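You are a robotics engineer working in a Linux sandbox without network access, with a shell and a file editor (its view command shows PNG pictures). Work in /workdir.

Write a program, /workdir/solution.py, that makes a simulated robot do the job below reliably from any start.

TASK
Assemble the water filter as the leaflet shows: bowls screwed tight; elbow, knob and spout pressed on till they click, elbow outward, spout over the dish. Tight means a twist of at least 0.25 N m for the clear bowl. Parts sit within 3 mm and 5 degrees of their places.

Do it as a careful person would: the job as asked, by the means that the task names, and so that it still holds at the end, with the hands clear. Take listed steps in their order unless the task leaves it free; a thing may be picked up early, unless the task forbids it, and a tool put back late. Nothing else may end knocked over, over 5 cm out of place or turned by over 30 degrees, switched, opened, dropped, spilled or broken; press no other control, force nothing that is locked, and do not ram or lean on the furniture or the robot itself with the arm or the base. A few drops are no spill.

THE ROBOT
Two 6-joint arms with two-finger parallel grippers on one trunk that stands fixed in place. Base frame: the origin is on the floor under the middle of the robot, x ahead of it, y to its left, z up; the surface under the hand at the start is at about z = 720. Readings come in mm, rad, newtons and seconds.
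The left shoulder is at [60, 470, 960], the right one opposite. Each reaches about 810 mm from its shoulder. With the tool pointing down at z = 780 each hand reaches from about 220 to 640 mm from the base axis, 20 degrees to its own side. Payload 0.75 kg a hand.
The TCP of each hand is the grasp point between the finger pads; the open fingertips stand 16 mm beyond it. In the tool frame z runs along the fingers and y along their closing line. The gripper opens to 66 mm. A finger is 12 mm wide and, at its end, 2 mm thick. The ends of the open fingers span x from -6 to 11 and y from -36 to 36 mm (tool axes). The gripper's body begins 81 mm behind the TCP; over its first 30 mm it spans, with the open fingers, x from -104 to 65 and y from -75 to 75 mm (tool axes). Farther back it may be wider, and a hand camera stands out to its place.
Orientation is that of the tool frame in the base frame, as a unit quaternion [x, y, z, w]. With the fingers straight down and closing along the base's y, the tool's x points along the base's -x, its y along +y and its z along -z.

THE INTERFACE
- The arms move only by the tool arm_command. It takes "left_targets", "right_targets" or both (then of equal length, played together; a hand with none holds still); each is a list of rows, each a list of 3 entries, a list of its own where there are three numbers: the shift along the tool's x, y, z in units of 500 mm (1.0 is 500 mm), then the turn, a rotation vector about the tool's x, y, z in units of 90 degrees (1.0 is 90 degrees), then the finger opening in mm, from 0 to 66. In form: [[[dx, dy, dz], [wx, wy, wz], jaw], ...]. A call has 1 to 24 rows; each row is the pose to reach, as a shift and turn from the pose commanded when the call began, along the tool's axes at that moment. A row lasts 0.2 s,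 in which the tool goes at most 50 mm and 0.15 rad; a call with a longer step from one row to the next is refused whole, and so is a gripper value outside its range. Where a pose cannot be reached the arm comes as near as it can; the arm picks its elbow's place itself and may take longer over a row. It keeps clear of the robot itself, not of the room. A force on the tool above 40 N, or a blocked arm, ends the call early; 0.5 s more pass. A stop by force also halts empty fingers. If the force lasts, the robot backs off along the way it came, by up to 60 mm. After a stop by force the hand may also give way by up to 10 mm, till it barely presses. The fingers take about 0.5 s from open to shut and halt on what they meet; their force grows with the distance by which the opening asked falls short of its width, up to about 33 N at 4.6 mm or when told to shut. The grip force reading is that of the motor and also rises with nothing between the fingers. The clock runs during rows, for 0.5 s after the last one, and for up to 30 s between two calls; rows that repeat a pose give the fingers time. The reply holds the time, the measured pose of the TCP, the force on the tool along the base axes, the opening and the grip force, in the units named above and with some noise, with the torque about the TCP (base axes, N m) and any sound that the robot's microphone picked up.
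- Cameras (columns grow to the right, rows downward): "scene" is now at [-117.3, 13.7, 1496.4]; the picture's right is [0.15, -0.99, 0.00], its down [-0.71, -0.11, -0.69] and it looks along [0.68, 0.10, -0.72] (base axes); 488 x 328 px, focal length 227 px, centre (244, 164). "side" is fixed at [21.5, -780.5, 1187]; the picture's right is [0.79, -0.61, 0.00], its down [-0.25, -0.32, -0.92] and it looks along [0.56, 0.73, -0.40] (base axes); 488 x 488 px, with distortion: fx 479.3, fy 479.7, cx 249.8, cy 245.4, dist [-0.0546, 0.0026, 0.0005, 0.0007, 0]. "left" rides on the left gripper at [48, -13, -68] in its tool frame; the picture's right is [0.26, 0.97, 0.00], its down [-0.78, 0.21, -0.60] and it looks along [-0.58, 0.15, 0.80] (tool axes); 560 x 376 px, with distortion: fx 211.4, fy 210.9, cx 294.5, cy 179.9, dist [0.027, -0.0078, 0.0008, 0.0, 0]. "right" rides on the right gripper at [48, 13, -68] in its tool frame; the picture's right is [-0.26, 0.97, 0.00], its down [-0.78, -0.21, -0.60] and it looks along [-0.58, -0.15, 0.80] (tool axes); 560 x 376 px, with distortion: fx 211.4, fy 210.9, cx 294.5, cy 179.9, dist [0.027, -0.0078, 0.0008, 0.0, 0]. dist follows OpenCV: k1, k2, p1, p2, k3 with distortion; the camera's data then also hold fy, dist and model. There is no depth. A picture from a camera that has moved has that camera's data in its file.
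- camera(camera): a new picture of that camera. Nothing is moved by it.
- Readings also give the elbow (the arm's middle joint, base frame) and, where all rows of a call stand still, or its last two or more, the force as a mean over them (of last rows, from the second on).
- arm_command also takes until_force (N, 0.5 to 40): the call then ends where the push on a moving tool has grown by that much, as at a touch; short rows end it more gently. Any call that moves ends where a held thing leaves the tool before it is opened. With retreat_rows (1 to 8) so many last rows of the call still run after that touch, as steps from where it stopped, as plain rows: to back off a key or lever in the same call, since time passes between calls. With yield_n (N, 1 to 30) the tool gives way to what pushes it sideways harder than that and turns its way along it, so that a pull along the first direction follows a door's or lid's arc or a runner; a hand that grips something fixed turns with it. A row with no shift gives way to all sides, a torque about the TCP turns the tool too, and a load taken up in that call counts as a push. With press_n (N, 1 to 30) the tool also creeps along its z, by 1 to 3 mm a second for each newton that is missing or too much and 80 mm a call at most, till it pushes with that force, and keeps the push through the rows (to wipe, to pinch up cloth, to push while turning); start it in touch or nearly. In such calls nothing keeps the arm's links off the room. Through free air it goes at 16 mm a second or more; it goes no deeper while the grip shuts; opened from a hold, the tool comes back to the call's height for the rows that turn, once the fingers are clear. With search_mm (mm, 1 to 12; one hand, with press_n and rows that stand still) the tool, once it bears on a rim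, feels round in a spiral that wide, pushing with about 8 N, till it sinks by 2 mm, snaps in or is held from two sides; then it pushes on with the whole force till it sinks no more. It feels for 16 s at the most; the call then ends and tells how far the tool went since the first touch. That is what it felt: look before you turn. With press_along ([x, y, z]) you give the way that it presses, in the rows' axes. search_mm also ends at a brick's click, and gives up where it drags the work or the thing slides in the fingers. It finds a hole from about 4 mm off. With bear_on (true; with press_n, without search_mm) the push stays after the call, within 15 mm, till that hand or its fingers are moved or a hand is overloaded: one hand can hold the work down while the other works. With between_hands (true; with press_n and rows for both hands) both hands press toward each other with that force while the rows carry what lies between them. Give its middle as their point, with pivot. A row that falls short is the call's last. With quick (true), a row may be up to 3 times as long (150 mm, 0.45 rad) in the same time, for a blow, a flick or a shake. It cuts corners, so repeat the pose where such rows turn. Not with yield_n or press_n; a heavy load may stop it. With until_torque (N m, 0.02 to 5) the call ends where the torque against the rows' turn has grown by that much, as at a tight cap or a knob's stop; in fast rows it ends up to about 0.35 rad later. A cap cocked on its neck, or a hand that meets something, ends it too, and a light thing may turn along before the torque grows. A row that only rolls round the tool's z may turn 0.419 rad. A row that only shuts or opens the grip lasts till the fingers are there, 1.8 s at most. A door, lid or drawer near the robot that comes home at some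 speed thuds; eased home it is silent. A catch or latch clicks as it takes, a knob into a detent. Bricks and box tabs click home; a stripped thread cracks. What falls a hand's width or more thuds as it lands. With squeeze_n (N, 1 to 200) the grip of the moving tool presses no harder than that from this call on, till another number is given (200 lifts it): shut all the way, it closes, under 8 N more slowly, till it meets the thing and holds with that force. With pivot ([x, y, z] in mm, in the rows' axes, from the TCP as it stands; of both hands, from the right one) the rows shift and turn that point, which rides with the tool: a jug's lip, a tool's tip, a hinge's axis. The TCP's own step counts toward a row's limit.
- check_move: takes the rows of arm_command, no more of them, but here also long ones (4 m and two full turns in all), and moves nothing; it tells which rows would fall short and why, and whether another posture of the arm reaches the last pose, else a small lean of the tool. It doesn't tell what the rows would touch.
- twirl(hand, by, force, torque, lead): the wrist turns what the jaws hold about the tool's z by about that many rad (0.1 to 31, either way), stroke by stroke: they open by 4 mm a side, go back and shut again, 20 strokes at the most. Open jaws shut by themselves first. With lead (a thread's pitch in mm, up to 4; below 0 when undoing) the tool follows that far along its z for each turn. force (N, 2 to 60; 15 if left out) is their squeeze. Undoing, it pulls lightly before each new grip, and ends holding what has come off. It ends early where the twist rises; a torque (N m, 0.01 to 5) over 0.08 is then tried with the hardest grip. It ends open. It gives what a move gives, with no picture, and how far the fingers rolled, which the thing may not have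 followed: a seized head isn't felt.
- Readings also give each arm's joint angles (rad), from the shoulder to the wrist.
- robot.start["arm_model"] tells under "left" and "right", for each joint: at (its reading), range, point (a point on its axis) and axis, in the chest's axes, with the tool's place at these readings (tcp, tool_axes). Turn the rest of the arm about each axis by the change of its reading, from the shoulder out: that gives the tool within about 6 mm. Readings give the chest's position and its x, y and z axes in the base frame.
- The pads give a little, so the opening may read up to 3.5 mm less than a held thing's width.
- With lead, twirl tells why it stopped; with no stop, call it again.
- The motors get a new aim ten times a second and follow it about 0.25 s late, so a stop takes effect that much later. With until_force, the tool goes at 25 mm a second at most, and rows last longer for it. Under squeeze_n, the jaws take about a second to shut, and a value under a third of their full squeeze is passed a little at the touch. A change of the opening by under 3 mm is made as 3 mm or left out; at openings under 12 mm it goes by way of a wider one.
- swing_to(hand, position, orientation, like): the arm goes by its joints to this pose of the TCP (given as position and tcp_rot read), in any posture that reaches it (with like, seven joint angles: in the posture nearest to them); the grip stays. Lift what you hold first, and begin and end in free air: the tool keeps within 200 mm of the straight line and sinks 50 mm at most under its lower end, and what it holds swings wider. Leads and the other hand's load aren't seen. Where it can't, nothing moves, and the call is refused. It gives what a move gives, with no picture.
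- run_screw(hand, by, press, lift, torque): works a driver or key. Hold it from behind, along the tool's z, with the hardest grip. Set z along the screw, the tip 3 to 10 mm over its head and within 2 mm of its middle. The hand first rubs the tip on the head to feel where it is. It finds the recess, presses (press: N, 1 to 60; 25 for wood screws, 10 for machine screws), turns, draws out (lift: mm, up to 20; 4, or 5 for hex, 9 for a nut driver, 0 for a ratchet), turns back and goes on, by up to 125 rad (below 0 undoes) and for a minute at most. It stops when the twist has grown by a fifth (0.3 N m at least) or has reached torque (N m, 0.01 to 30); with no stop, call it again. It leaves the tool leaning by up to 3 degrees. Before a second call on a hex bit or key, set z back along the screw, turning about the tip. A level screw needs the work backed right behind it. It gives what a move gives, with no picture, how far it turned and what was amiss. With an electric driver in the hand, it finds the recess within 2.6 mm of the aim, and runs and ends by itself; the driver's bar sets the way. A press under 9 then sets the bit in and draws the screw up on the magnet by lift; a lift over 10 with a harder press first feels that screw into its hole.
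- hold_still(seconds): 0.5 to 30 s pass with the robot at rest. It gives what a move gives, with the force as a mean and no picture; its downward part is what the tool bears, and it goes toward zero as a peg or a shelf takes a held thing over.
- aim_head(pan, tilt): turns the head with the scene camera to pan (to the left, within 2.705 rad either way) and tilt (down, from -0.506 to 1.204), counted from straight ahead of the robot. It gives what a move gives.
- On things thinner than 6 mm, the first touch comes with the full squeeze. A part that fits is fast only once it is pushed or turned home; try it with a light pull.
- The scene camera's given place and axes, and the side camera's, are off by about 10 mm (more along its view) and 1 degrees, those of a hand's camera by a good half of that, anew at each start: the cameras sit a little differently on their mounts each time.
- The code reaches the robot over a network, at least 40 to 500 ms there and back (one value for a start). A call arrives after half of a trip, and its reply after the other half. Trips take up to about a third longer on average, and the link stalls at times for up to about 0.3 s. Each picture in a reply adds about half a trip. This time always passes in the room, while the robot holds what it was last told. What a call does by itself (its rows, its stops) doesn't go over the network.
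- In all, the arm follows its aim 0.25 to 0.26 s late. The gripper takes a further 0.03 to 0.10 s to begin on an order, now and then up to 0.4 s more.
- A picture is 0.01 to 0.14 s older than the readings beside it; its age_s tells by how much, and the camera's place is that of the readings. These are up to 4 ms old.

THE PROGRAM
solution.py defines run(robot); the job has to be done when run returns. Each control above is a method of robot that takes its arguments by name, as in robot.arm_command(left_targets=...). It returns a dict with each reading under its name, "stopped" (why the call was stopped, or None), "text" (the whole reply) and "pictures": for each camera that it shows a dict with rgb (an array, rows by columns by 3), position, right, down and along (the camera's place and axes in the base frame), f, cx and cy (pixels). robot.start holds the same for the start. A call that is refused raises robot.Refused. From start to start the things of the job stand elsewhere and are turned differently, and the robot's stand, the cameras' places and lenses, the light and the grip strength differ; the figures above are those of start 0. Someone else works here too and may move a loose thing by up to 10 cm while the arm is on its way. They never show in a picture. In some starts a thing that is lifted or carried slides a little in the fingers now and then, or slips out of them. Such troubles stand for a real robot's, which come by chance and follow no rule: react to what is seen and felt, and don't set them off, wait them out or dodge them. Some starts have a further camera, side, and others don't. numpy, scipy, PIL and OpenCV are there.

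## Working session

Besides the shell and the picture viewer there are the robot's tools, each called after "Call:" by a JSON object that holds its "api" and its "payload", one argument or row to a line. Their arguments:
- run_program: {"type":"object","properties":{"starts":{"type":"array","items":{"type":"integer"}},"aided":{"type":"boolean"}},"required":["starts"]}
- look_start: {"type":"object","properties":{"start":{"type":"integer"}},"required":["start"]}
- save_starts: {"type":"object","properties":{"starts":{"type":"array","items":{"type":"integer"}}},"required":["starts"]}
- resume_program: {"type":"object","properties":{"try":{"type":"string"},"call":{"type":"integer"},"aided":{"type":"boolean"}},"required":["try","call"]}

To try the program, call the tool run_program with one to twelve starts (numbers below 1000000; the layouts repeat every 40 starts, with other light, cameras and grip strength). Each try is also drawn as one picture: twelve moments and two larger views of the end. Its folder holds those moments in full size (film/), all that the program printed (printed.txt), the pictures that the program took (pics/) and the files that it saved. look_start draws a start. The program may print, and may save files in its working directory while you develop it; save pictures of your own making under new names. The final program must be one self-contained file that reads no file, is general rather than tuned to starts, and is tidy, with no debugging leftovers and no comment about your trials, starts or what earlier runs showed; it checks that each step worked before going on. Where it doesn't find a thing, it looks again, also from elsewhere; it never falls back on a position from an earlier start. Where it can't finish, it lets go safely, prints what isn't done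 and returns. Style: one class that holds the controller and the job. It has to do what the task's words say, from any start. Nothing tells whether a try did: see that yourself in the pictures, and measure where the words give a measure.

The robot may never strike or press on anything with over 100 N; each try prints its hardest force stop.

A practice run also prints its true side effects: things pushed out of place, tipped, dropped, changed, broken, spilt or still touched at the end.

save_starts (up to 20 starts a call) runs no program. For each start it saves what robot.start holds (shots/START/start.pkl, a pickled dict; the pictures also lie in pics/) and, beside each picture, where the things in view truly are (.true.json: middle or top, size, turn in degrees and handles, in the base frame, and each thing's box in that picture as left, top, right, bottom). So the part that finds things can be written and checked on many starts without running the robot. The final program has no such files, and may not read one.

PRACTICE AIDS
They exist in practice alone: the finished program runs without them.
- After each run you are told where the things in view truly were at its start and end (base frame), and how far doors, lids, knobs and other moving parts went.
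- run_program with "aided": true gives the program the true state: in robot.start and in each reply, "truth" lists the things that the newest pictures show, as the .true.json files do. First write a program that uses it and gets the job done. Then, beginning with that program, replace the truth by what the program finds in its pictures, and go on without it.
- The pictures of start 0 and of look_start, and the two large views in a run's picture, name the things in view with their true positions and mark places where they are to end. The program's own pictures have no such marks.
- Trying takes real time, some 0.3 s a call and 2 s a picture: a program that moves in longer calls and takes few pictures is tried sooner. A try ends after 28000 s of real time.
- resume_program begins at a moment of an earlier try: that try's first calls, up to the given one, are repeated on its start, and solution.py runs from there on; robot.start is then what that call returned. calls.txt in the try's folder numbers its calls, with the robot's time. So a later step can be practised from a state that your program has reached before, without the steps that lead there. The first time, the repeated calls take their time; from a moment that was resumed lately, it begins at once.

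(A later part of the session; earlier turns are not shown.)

```bash
cd /workdir && wc -l dev/src/*.py && cat dev/src/b_vis.py
```

```text
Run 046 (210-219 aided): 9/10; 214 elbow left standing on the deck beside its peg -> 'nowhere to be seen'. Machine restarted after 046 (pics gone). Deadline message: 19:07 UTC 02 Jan
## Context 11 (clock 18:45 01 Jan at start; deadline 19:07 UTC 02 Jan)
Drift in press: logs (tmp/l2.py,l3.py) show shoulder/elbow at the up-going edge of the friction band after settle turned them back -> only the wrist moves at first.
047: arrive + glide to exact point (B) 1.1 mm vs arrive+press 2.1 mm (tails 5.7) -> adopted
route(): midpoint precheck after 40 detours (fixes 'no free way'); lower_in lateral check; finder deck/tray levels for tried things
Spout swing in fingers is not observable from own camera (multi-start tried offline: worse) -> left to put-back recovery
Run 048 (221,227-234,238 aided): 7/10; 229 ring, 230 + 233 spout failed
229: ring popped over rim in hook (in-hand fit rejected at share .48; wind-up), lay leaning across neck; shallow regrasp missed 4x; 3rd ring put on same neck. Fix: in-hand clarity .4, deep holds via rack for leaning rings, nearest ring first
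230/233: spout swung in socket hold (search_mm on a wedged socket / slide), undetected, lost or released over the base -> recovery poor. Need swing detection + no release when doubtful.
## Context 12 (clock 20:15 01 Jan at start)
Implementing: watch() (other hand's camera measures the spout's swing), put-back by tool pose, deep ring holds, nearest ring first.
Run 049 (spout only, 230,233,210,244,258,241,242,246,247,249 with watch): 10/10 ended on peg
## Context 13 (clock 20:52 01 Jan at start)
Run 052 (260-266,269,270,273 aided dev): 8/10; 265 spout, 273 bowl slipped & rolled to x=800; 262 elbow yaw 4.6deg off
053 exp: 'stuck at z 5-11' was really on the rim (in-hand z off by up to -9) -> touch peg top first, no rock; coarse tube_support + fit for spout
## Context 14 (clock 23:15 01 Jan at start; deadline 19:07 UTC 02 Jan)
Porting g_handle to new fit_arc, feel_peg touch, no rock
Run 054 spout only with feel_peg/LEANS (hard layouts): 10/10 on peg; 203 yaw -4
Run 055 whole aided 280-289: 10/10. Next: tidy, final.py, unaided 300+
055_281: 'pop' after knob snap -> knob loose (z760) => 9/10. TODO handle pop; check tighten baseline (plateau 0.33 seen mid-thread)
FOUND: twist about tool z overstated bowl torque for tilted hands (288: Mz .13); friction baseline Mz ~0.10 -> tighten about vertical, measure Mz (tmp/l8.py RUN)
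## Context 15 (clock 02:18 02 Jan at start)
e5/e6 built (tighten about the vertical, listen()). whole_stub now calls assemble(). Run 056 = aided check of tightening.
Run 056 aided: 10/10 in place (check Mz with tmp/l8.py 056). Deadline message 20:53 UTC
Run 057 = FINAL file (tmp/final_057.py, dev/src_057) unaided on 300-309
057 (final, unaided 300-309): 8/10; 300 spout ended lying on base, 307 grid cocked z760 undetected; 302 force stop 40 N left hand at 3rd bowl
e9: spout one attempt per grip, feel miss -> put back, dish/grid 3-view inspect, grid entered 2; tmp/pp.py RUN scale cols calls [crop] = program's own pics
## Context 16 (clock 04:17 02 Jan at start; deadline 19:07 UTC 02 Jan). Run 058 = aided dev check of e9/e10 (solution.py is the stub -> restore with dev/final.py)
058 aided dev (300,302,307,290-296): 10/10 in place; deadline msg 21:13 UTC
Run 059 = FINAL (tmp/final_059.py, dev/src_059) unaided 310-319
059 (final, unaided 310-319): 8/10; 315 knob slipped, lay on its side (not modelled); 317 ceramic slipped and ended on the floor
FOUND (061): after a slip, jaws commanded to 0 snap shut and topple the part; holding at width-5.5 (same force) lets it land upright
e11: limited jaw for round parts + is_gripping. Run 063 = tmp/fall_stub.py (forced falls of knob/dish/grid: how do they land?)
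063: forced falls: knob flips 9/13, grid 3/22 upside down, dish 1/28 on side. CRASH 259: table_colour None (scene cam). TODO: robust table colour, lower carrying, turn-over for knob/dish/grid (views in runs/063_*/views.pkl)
   162 dev/src/a_geo.py
   345 dev/src/b_vis.py
   264 dev/src/c_models.py
   334 dev/src/d_robot.py
   101 dev/src/e_find.py
   334 dev/src/f_plan.py
   566 dev/src/g_handle.py
  2106 total


# ---------------------------------------------------------------- seeing

# Log brightness, red over green, blue over green, and the spreads of brightness and hue.
COLOURS = dict(white=(0.6, 0, 0, 0.4, 0.15), shade=(-0.1, 0, 0, 0.4, 0.15), grey=(0.25, 0, 0.02, 0.6, 0.14),
               black=(-1.3, -0.05, 0, 0.5, 0.18), slate=(-0.8, -0.04, 0.04, 0.45, 0.15), chrome=(0.1, 0, 0, 1.5, 0.14),
               blue=(-0.3, -0.55, 0.5, 0.7, 0.28), red=(-0.25, 0.98, -0.1, 0.6, 0.33), orange=(-0.4, 0.5, -0.5, 0.6, 0.25),
               green=(-0.45, -0.8, -0.5, 0.6, 0.28), brass=(-0.2, 0.25, -0.9, 0.6, 0.35), wood=(-0.25, 0.35, -0.42, 0.6, 0.2),
               table=(-0.15, -0.235, -0.2, 0.5, 0.12), glass=(-0.45, -0.26, -0.11, 0.3, 0.08), finger=(-1.5, 0, 0, 0.6, 0.3))
NAMES = list(COLOURS)
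TONES = np.array(list(COLOURS.values()), np.float32)
BLUR = 0.3  # Pixels by which an outline looks drawn in.


def tone(rgb):
    log = np.log(rgb + 0.08)
    return np.stack([np.log(rgb.mean(-1) + 0.02), log[..., 0] - log[..., 1], log[..., 2] - log[..., 1]], -1)


def likeness(tones, known):
    """How like a known colour the tones are, from 0 to 1."""
    d = tones - known[..., :3]
    d = (d[..., 0] / known[..., 3]) ** 2 + (d[..., 1] ** 2 + d[..., 2] ** 2) / known[..., 4] ** 2
    return 1 / (1 + 0.5 * d + 0.25 * d * d)


def shape(rounds=(), boxes=(), tubes=(), lines=(), step=3.0):
    """The edges and solids of a thing, as short pieces of rounded creases between two faces.

    rounds: foot, axis, length, radius, bore, bevel, colours of side, end and bore, and letters
    for what shows (side, foot, top; in capitals, the bore's rim). boxes: corners, bevel, colour.
    tubes: points, radius, colour. lines: ends, outward direction, number of pieces, colour.
    """
    rows, solids = [], []

    def add(points, tangent, face_a, face_b, radius, colour_a, colour_b):
        rest = np.tile([radius, NAMES.index(colour_a), NAMES.index(colour_b)], (len(points), 1))
        rows.append(np.hstack([points] + [np.broadcast_to(v, points.shape) for v in (tangent, face_a, face_b)] + [rest]))

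    def along(length):
        count = max(1, round(length / step))
        return (np.arange(count)[:, None] + 0.5) / count

    for foot, axis, length, radius, bore, bevel, colours, shows in rounds:
        side, end, inner = (colours.split() * 3)[:3]
        foot, axis = np.array(foot, float), unit(axis)
        turn = 2 * np.pi * along(max(2 * np.pi * radius, 12 * step))
        across = unit(cross(axis, X if abs(axis[0]) < 0.9 else Y))
        out = np.cos(turn) * across + np.sin(turn) * cross(axis, across)
        solids.append(np.r_[foot, axis, length, radius, bore])
        if 's' in shows:
            add(foot + axis * length * along(length), axis, 0, 0, radius, side, side)
        for letter, centre, up in (('f', foot, -axis), ('t', foot + axis * length, axis)):
            if letter in shows:
                add(centre - up * bevel + out * (radius - bevel), cross(axis, out), up, out, bevel, end, side)
            if letter.upper() in shows:
                add(centre + out * bore, cross(axis, out), up, -out, 0, end, inner)
    for low, high, bevel, colour in boxes:
        low, size = np.add(low, bevel), np.subtract(high, low) - 2 * bevel
        for i, s, t in zip(*mesh(range(3), (0, 1), (0, 1))):
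< truncated lines 161-172 >
...:13],
              colour_a=A[:, 13].astype(int), colour_b=A[:, 14].astype(int), solids=np.reshape(solids, (-1, 9)),
              boxes=[(np.add(low, 0.4 * bevel), np.subtract(high, 0.4 * bevel)) for low, high, bevel, _ in boxes])


def hidden(form, eye, points, grow=-0.3):
    """Which points the solids of a shape hide from the eye."""
    ray, far = unit(points - eye), norm(points - eye)[:, None] - 0.7
    foot, axis, (length, radius, bore) = form.solids[:, :3], form.solids[:, 3:6], form.solids[:, 6:].T
    start = eye - foot
    start_z, ray_z = dot(start, axis), ray @ axis.T + 1e-9
    slope = np.maximum(1 - ray_z ** 2, 1e-9)
    middle, miss = (ray_z * start_z - ray @ start.T) / slope, dot(start, start) - start_z ** 2
    wall, hole = (np.sqrt(np.maximum(middle ** 2 - (miss - r * r) / slope, 0))
                  for r in (radius + grow, np.maximum(bore - grow, 0) * (bore > 0)))
    ends = np.array([-grow - start_z, length + grow - start_z])[:, None] / ray_z
    enter = np.maximum(np.maximum(ends.min(0), middle - wall), 0)
    leave = np.minimum(np.minimum(ends.max(0), middle + wall), far)
    hollow = np.maximum(np.minimum(leave, middle + hole) - np.maximum(enter, middle - hole), 0)
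    covered = (leave - enter - hollow > 0.05).any(1)
    for low, high in form.boxes:
        ends = np.array([low - grow - eye, high + grow - eye])[:, None] / (ray + 1e-9)
        covered |= np.minimum(ends.max(0).min(1), far[:, 0]) > np.maximum(ends.min(0).max(1), 0)
    return covered


def contour(form, eye, keep=None):
    """The outlines and the borders between colours that a shape shows to the eye."""
    view = eye - form.points
    view -= form.tangent * dot(view, form.tangent)[:, None]
    sine, view = np.minimum(form.radius / (norm(view)[:, None] + 1e-9), 1), unit(view)
    aside, count = cross(form.tangent, view) * np.sqrt(1 - sine ** 2), len(view)
    normal = np.concatenate([sine * view + aside, sine * view - aside, unit(form.face_a + form.face_b)])
    source, facing_a, facing_b = np.arange(3 * count) % count, dot(view, form.face_a), dot(view, form.face_b)
    points = form.points[source] + normal * form.radius[source]
    out = np.concatenate([normal[:2 * count], form.face_b - form.face_a])
    colour = np.concatenate([np.where(facing_a > 0, form.colour_a, form.colour_b)] * 2 + [form.colour_a])
    if keep is None:
        shown = (dot(normal, form.face_a[source]) >= 0) & (dot(normal, form.face_b[source]) >= 0)
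        shown[2 * count:] = (facing_a > 0.1) & (facing_b > 0.1) & (form.colour_a != form.colour_b)
        keep = np.flatnonzero(shown)
        keep = keep[~hidden(form, eye, points[keep])]
    return NS(points=points[keep], tangent=form.tangent[source[keep]], out=out[keep], colour=colour[keep], keep=keep)


def table_colour(rgb):
    """The mean colour of the green table in a picture, which serves as white balance."""
    pixels = rgb[::3, ::3].reshape(-1, 3).astype(np.float32) + 1
    red, blue = np.log(pixels[:, [0, 2]] / pixels[:, 1:2]).T
    green = (red + blue < -0.33) & (red < -0.1) & (red > -0.7) & (blue < -0.05) & (pixels[:, 1] > 45)
    return np.median(pixels[green], 0) if green.mean() > 0.02 else None


def camera_pose(picture):
    return frame(np.array(picture['position'], float), picture['along'], picture['right'])


def make_view(picture, table):
    """A picture in balanced colours, with its lens and its camera's pose as the robot gives it."""
    rgb = cv2.GaussianBlur(picture['rgb'].astype(np.float32), (0, 0), 0.6) * np.float32([0.77, 1, 0.8] / table)
    return NS(rgb=rgb, focal=np.array([picture['f'], picture.get('fy', picture['f'])]),
              centre=np.array([picture['cx'], picture['cy']]) - 0.5, dist=picture.get('dist', np.zeros(5)),
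              pose=camera_pose(picture), free=np.ones(rgb.shape[:2], np.uint8))


def project(view, points):
    """The pixels of points in the camera's frame."""
    depth = np.maximum(points[..., 2], 1.0)
    x, y = points[..., 0] / depth, points[..., 1] / depth
    r, (k1, k2, p1, p2, k3) = np.minimum(x * x + y * y, 4), view.dist
    gain = 1 + r * (k1 + r * (k2 + r * k3))
    return np.stack([x * gain + 2 * p1 * x * y + p2 * (r + 2 * x * x),
                     y * gain + 2 * p2 * x * y + p1 * (r + 2 * y * y)], -1) * view.focal + view.centre


def sample(image, pixels):
    pixels = pixels.astype(np.float32)
    values = cv2.remap(image, pixels.reshape(-1, *pixels.shape[-2:]), None, cv2.INTER_LINEAR)
    return values.reshape(pixels.shape[:-1] + image.shape[2:])


def find_edges(view, form, T, reach, others=()):
    """Seeks a shape's edges within reach pixels. T and the poses of others are in the camera's frame."""
    lines = contour(form, inv(T)[:3, 3])
    points, turn = carry(T, lines.points), T[:3, :3].T
    pixels = project(view, points)
    tangent, out = (project(view, points + 0.1 * v @ turn) - pixels for v in (lines.tangent, lines.out))
    normal = unit(tangent[:, ::-1] * [1, -1])
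    normal *= np.sign(dot(normal, out))[:, None]
    seen = (points[:, 2] > 15) & (pixels > 3).all(1) & (pixels < np.array(view.free.shape[::-1]) - 4).all(1)
    if seen.any():
        seen &= sample(view.free, pixels) > 0
    for other, pose in others:
        seen[seen] = ~hidden(other, inv(pose)[:3, 3], carry(inv(pose), points[seen]), 1.0)
    edges = NS(points=lines.points[seen], normal=normal[seen], at=pixels[seen], keep=lines.keep[seen],
               colour=lines.colour[seen], size=10 * norm(tangent[seen]), weight=np.zeros(seen.sum()))
    if not seen.any():
        return edges
    steps = np.arange(-reach - 2, reach + 3.0)
    probes = edges.at[:, None] + steps[:, None] * edges.normal[:, None]
    rgb, free = sample(view.rgb, probes), sample(view.free, probes) > 0
    like, slope = likeness(tone(rgb), TONES[edges.colour][:, None]), norm(rgb[:, 2:] - rgb[:, :-2])
    before, here, after = slope[:, :-2], slope[:, 1:-1], slope[:, 2:]
    leaves_colour = np.maximum(like[:, :-4], like[:, 1:-3]) - np.minimum(like[:, 4:], like[:, 3:-1])
    mirrors = edges.colour[:, None] == NAMES.index('chrome')
    score = np.clip(3 * leaves_colour, 0.3 * mirrors, 1) * np.minimum(here / 0.25, 1)
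    score *= (here >= before) & (here > after) & free[:, :-4] & free[:, 4:]
    best = np.arange(len(score)), np.argmax(score * np.exp(-0.5 * (steps[2:-2] / (0.7 * reach + 0.5)) ** 2), 1)
    fine = 0.5 * (before - after)[best] / np.minimum((before - 2 * here + after)[best], -1e-6)
    edges.weight = score[best] * (score[best] > 0.1)
    edges.at = edges.at + (steps[2:-2][best[1]] + (fine + BLUR) * (edges.weight > 0))[:, None] * edges.normal
    return edges


def misses(view, edges, T):
    """How many pixels each edge is missed by, and how a twist of the shape changes that."""
    points = carry(T, edges.points)
    pixels = project(view, points + 0.01 * np.r_[np.zeros((1, 3)), T[:3, :3].T][:, None])
    slope = 100 * dot(edges.normal, pixels[1:] - pixels[0]).T
    return dot(edges.normal, edges.at - pixels[0]), np.c_[slope, cross(edges.points, slope)]


def fit(views, form, guess, known, reaches=(12, 8, 5, 3, 2), others=(), start=None):
    """Moves a shape till its edges lie on those in the views. known is the information on the guess."""
    T, eyes = guess if start is None else start, [inv(view.pose) for view in views]
    for reach in reaches:
        found = [find_edges(view, form, eye @ T, reach, [(f, eye @ pose) for f, pose in others])
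                 for view, eye in zip(views, eyes)]
        trust = np.concatenate([edges.weight * np.minimum(edges.size / 1.5, 1) for edges in found])
        if (trust > 0).sum() < 6:
            return NS(pose=T, share=0.0, count=0, merit=-np.inf, info=0 * known, edges=found, hit=trust < 0)
        for scale in (0.6, 0.3, 0.25):
            miss, J = map(np.concatenate, zip(*(misses(v, e, eye @ T) for v, e, eye in zip(views, found, eyes))))
            weighted = J.T * trust / ((1 + (miss / (scale * reach)) ** 2) * (0.7 + 0.15 * reach)) ** 2
            T = T @ twist(np.linalg.solve(weighted @ J + known, weighted @ miss - known @ untwist(inv(guess) @ T)))
    hit = (trust > 0) & (np.abs(miss) < 1.2)
    return NS(pose=T, share=hit.mean(), count=int(hit.sum()), merit=3 * hit.sum() - 2 * len(hit), info=weighted @ J,
              edges=found, hit=hit)


def tube_support(view, spine, radius):
    """How well both sides of a tube show along these points of its middle, from 0 to 1."""
    points = carry(inv(view.pose), spine)
    pixels, half = project(view, points), radius * view.focal[0] / np.maximum(points[..., 2:], 15)
    normal = unit(np.gradient(pixels, axis=-2)[..., ::-1] * [1, -1])
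    a, b, c, d = (sample(view.rgb, pixels + out * normal) for out in (half + 1.2, half - 1.2, 1.2 - half, -1.2 - half))
    both, free = np.sqrt(np.minimum(norm(a - b) / 0.3, 1) * np.minimum(norm(c - d) / 0.3, 1)), sample(view.free, pixels) > 0
    return (both * free).sum(-1) / (free.sum(-1) + 5)


def fit_arc(views, kind, starts, doubts, others=()):
    """Fits the spout, whose mirroring tube offers many false edges, from the likeliest of a table of starts, one to a row."""
    def support(poses):
        return np.mean([tube_support(view, carry(poses, kind.spine), kind.radius) for view in views], 0)

    doubts, results = np.broadcast_to(doubts, starts.shape[:2]), []
    likely = support(starts) - doubts
    for row in np.argsort(-likely.max(1))[:15]:
        best = row, likely[row].argmax()
        result = fit(views, kind.form, starts[best], belief((1, 1, 4), (1.5, 1.5, 10)), (4, 3, 2), others)
        on_arc = np.concatenate([edges.points[:, 2] > 131 for edges in result.edges])
        found = np.concatenate([edges.weight for edges in result.edges]) * result.hit
        result.merit = found[on_arc].sum() / (on_arc.sum() + 10) + support(result.pose) - doubts[best]
        results.append(result)
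    return max(results, key=lambda result: result.merit)


def finger_lines(width, depth):
    """For each finger its outer edge and its pad's far edge, at these depths behind the tip."""
    depth = np.asarray(depth, float)[:, None]
    outer = [8.2, width / 2 + 2.08, 16] + depth * [0.203, 0.435, -1]
    pad = [-1.5, width / 2 - 0.07, 16] + depth * [-0.363, 0.101, -1]
    return [(side, outer * [1, side, 1], pad * [1, side, 1]) for side in (1, -1)]


def finger_shape(width):
    lines = []
    for side, outer, pad in finger_lines(width, (0, 2, 45, 55)):
        lines += [(outer[1], outer[2], X, 30, 'finger'), (pad[1], pad[3], -side * Y, 30, 'finger'),
                  (pad[0] + 6.7 * X, pad[0] + 1.7 * X, Z, 10, 'finger')]
    return shape(lines=lines)


def mask_fingers(view, mount, width):
    for side, outer, pad in finger_lines(width, np.linspace(0, 56, 5)):
        knuckle = [(x, side * (width / 2 + y), z)
                   for x, z in ((22, -40), (30, -49), (26, -58), (20, -72), (-30, -85)) for y in (8, 25)]
        for points in (np.r_[outer, pad, outer[:1] - 2 * X], np.r_[knuckle, pad[-1:]]):
            hull = cv2.convexHull(project(view, carry(inv(mount), points)).round().astype(np.int32))
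            cv2.fillConvexPoly(view.free, hull, 0)
            cv2.polylines(view.free, [hull], True, 0, 3)


# ---------------------------------------------------------------- the table as a chart

CELL, MARGIN = 4.0, 70


def chart(views, low=(100, -760), high=(940, 720)):
    """Cells on the table, and for each how far the views agree on a colour at some height over it."""
    cells = np.stack(np.meshgrid(*map(np.arange, low, high, (CELL, CELL)), indexing='ij'), -1).astype(np.float32)

    @lru_cache(3)
    def layer(height):
        seen = []
        for view in views:
            local = carry(inv(view.pose), np.dstack([cells, np.full(cells.shape[:2], TABLE + height)])).astype(np.float32)
            pixels, far = project(view, local), norm(local)
            weight = sample(view.free, pixels) * (local[..., 2] > 0.45 * far) * (400 / np.maximum(far, 250)) ** 3
            seen.append((weight > 0.03, weight[weight > 0.03], tone(sample(view.rgb, pixels)[weight > 0.03])))
        return seen

    @lru_cache(None)
    def agreement(colour, height):
        total, count = np.zeros((2,) + cells.shape[:2], np.float32)
        for where, weight, tones in layer(height):
            total[where] += weight * likeness(tones, TONES[NAMES.index(colour)])
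            count[where] += weight
        return np.pad(total / (count + 0.02), MARGIN)

    return NS(cells=cells, agreement=agreement)


def table_top(table):
    """The outline of the green table top on a chart."""
    green = table.agreement('table', 0)[MARGIN:-MARGIN, MARGIN:-MARGIN] > 0.45
    green = cv2.morphologyEx(green.astype(np.uint8), cv2.MORPH_OPEN, np.ones((9, 9), np.uint8))
    return cv2.boxPoints(cv2.minAreaRect(table.cells[green > 0]))


def outline_of(pose, low, high):
    """The outline of a box as seen from above."""
    return carry(pose, block(*zip(low[:2], high[:2]), 0))[[0, 1, 3, 2], :2]


def inside(outline, places):
    """How far places lie within a rectangle."""
    inward = unit(np.roll(outline, -1, 0) - outline)
    return dot(places[..., None, :2] - outline, inward).min(-1)


def match(table, kind, rest, yaws, count, outline=None):
    """The poses, with their scores, at which a thing's probes (colour, weight, points) best find their colours.

    Each eighth of a turn gives its own best places, so that a thing's look-alike turns are all tried.
    """
    rows, columns = table.cells.shape[:2]
    rest, scores = shift(-carry(rest, kind.middle) * [1, 1, 0]) @ rest, np.zeros((len(yaws), rows, columns), np.float32)
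    spots = [(2 * round(z / 2) if z < 12 else 6 * round(z / 6), x, y, colour, weight / len(points))
             for colour, weight, points in kind.probes for x, y, z in carry(rest, points)]
    for height, x, y, colour, weight in sorted(spots):
        seen = weight * table.agreement(colour, max(height, 0))
        for score, (i, j) in zip(scores, (carry(spin(2, yaws), [x, y, 0])[:, :2] / CELL + MARGIN).round().astype(int)):
            score += seen[i:i + rows, j:j + columns]
    if outline is not None:
        scores *= inside(outline, table.cells) > 5
    found = []
    for sector in np.array_split(np.arange(len(yaws)), min(8, len(yaws))):
        score, yaw = scores[sector].max(0), yaws[sector][scores[sector].argmax(0)]
        peaks = np.argwhere((score == cv2.dilate(score, np.ones((11, 11), np.uint8))) & (score > 0.15))
        for i, j in peaks[np.argsort(-score[tuple(peaks.T)])[:count]]:
            found.append((score[i, j], shift([*table.cells[i, j], TABLE]) @ spin(2, yaw[i, j]) @ rest))
    return found


def best_of(found, count):
    return sorted(found, key=lambda entry: -entry[0])[:count]


def visibility(view, points):
    """The share of the points that lie in the free part of a view."""
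    local = carry(inv(view.pose), points)
    return np.mean(sample(view.free, project(view, local)) * (local[:, 2] > 0.45 * norm(local)))
```

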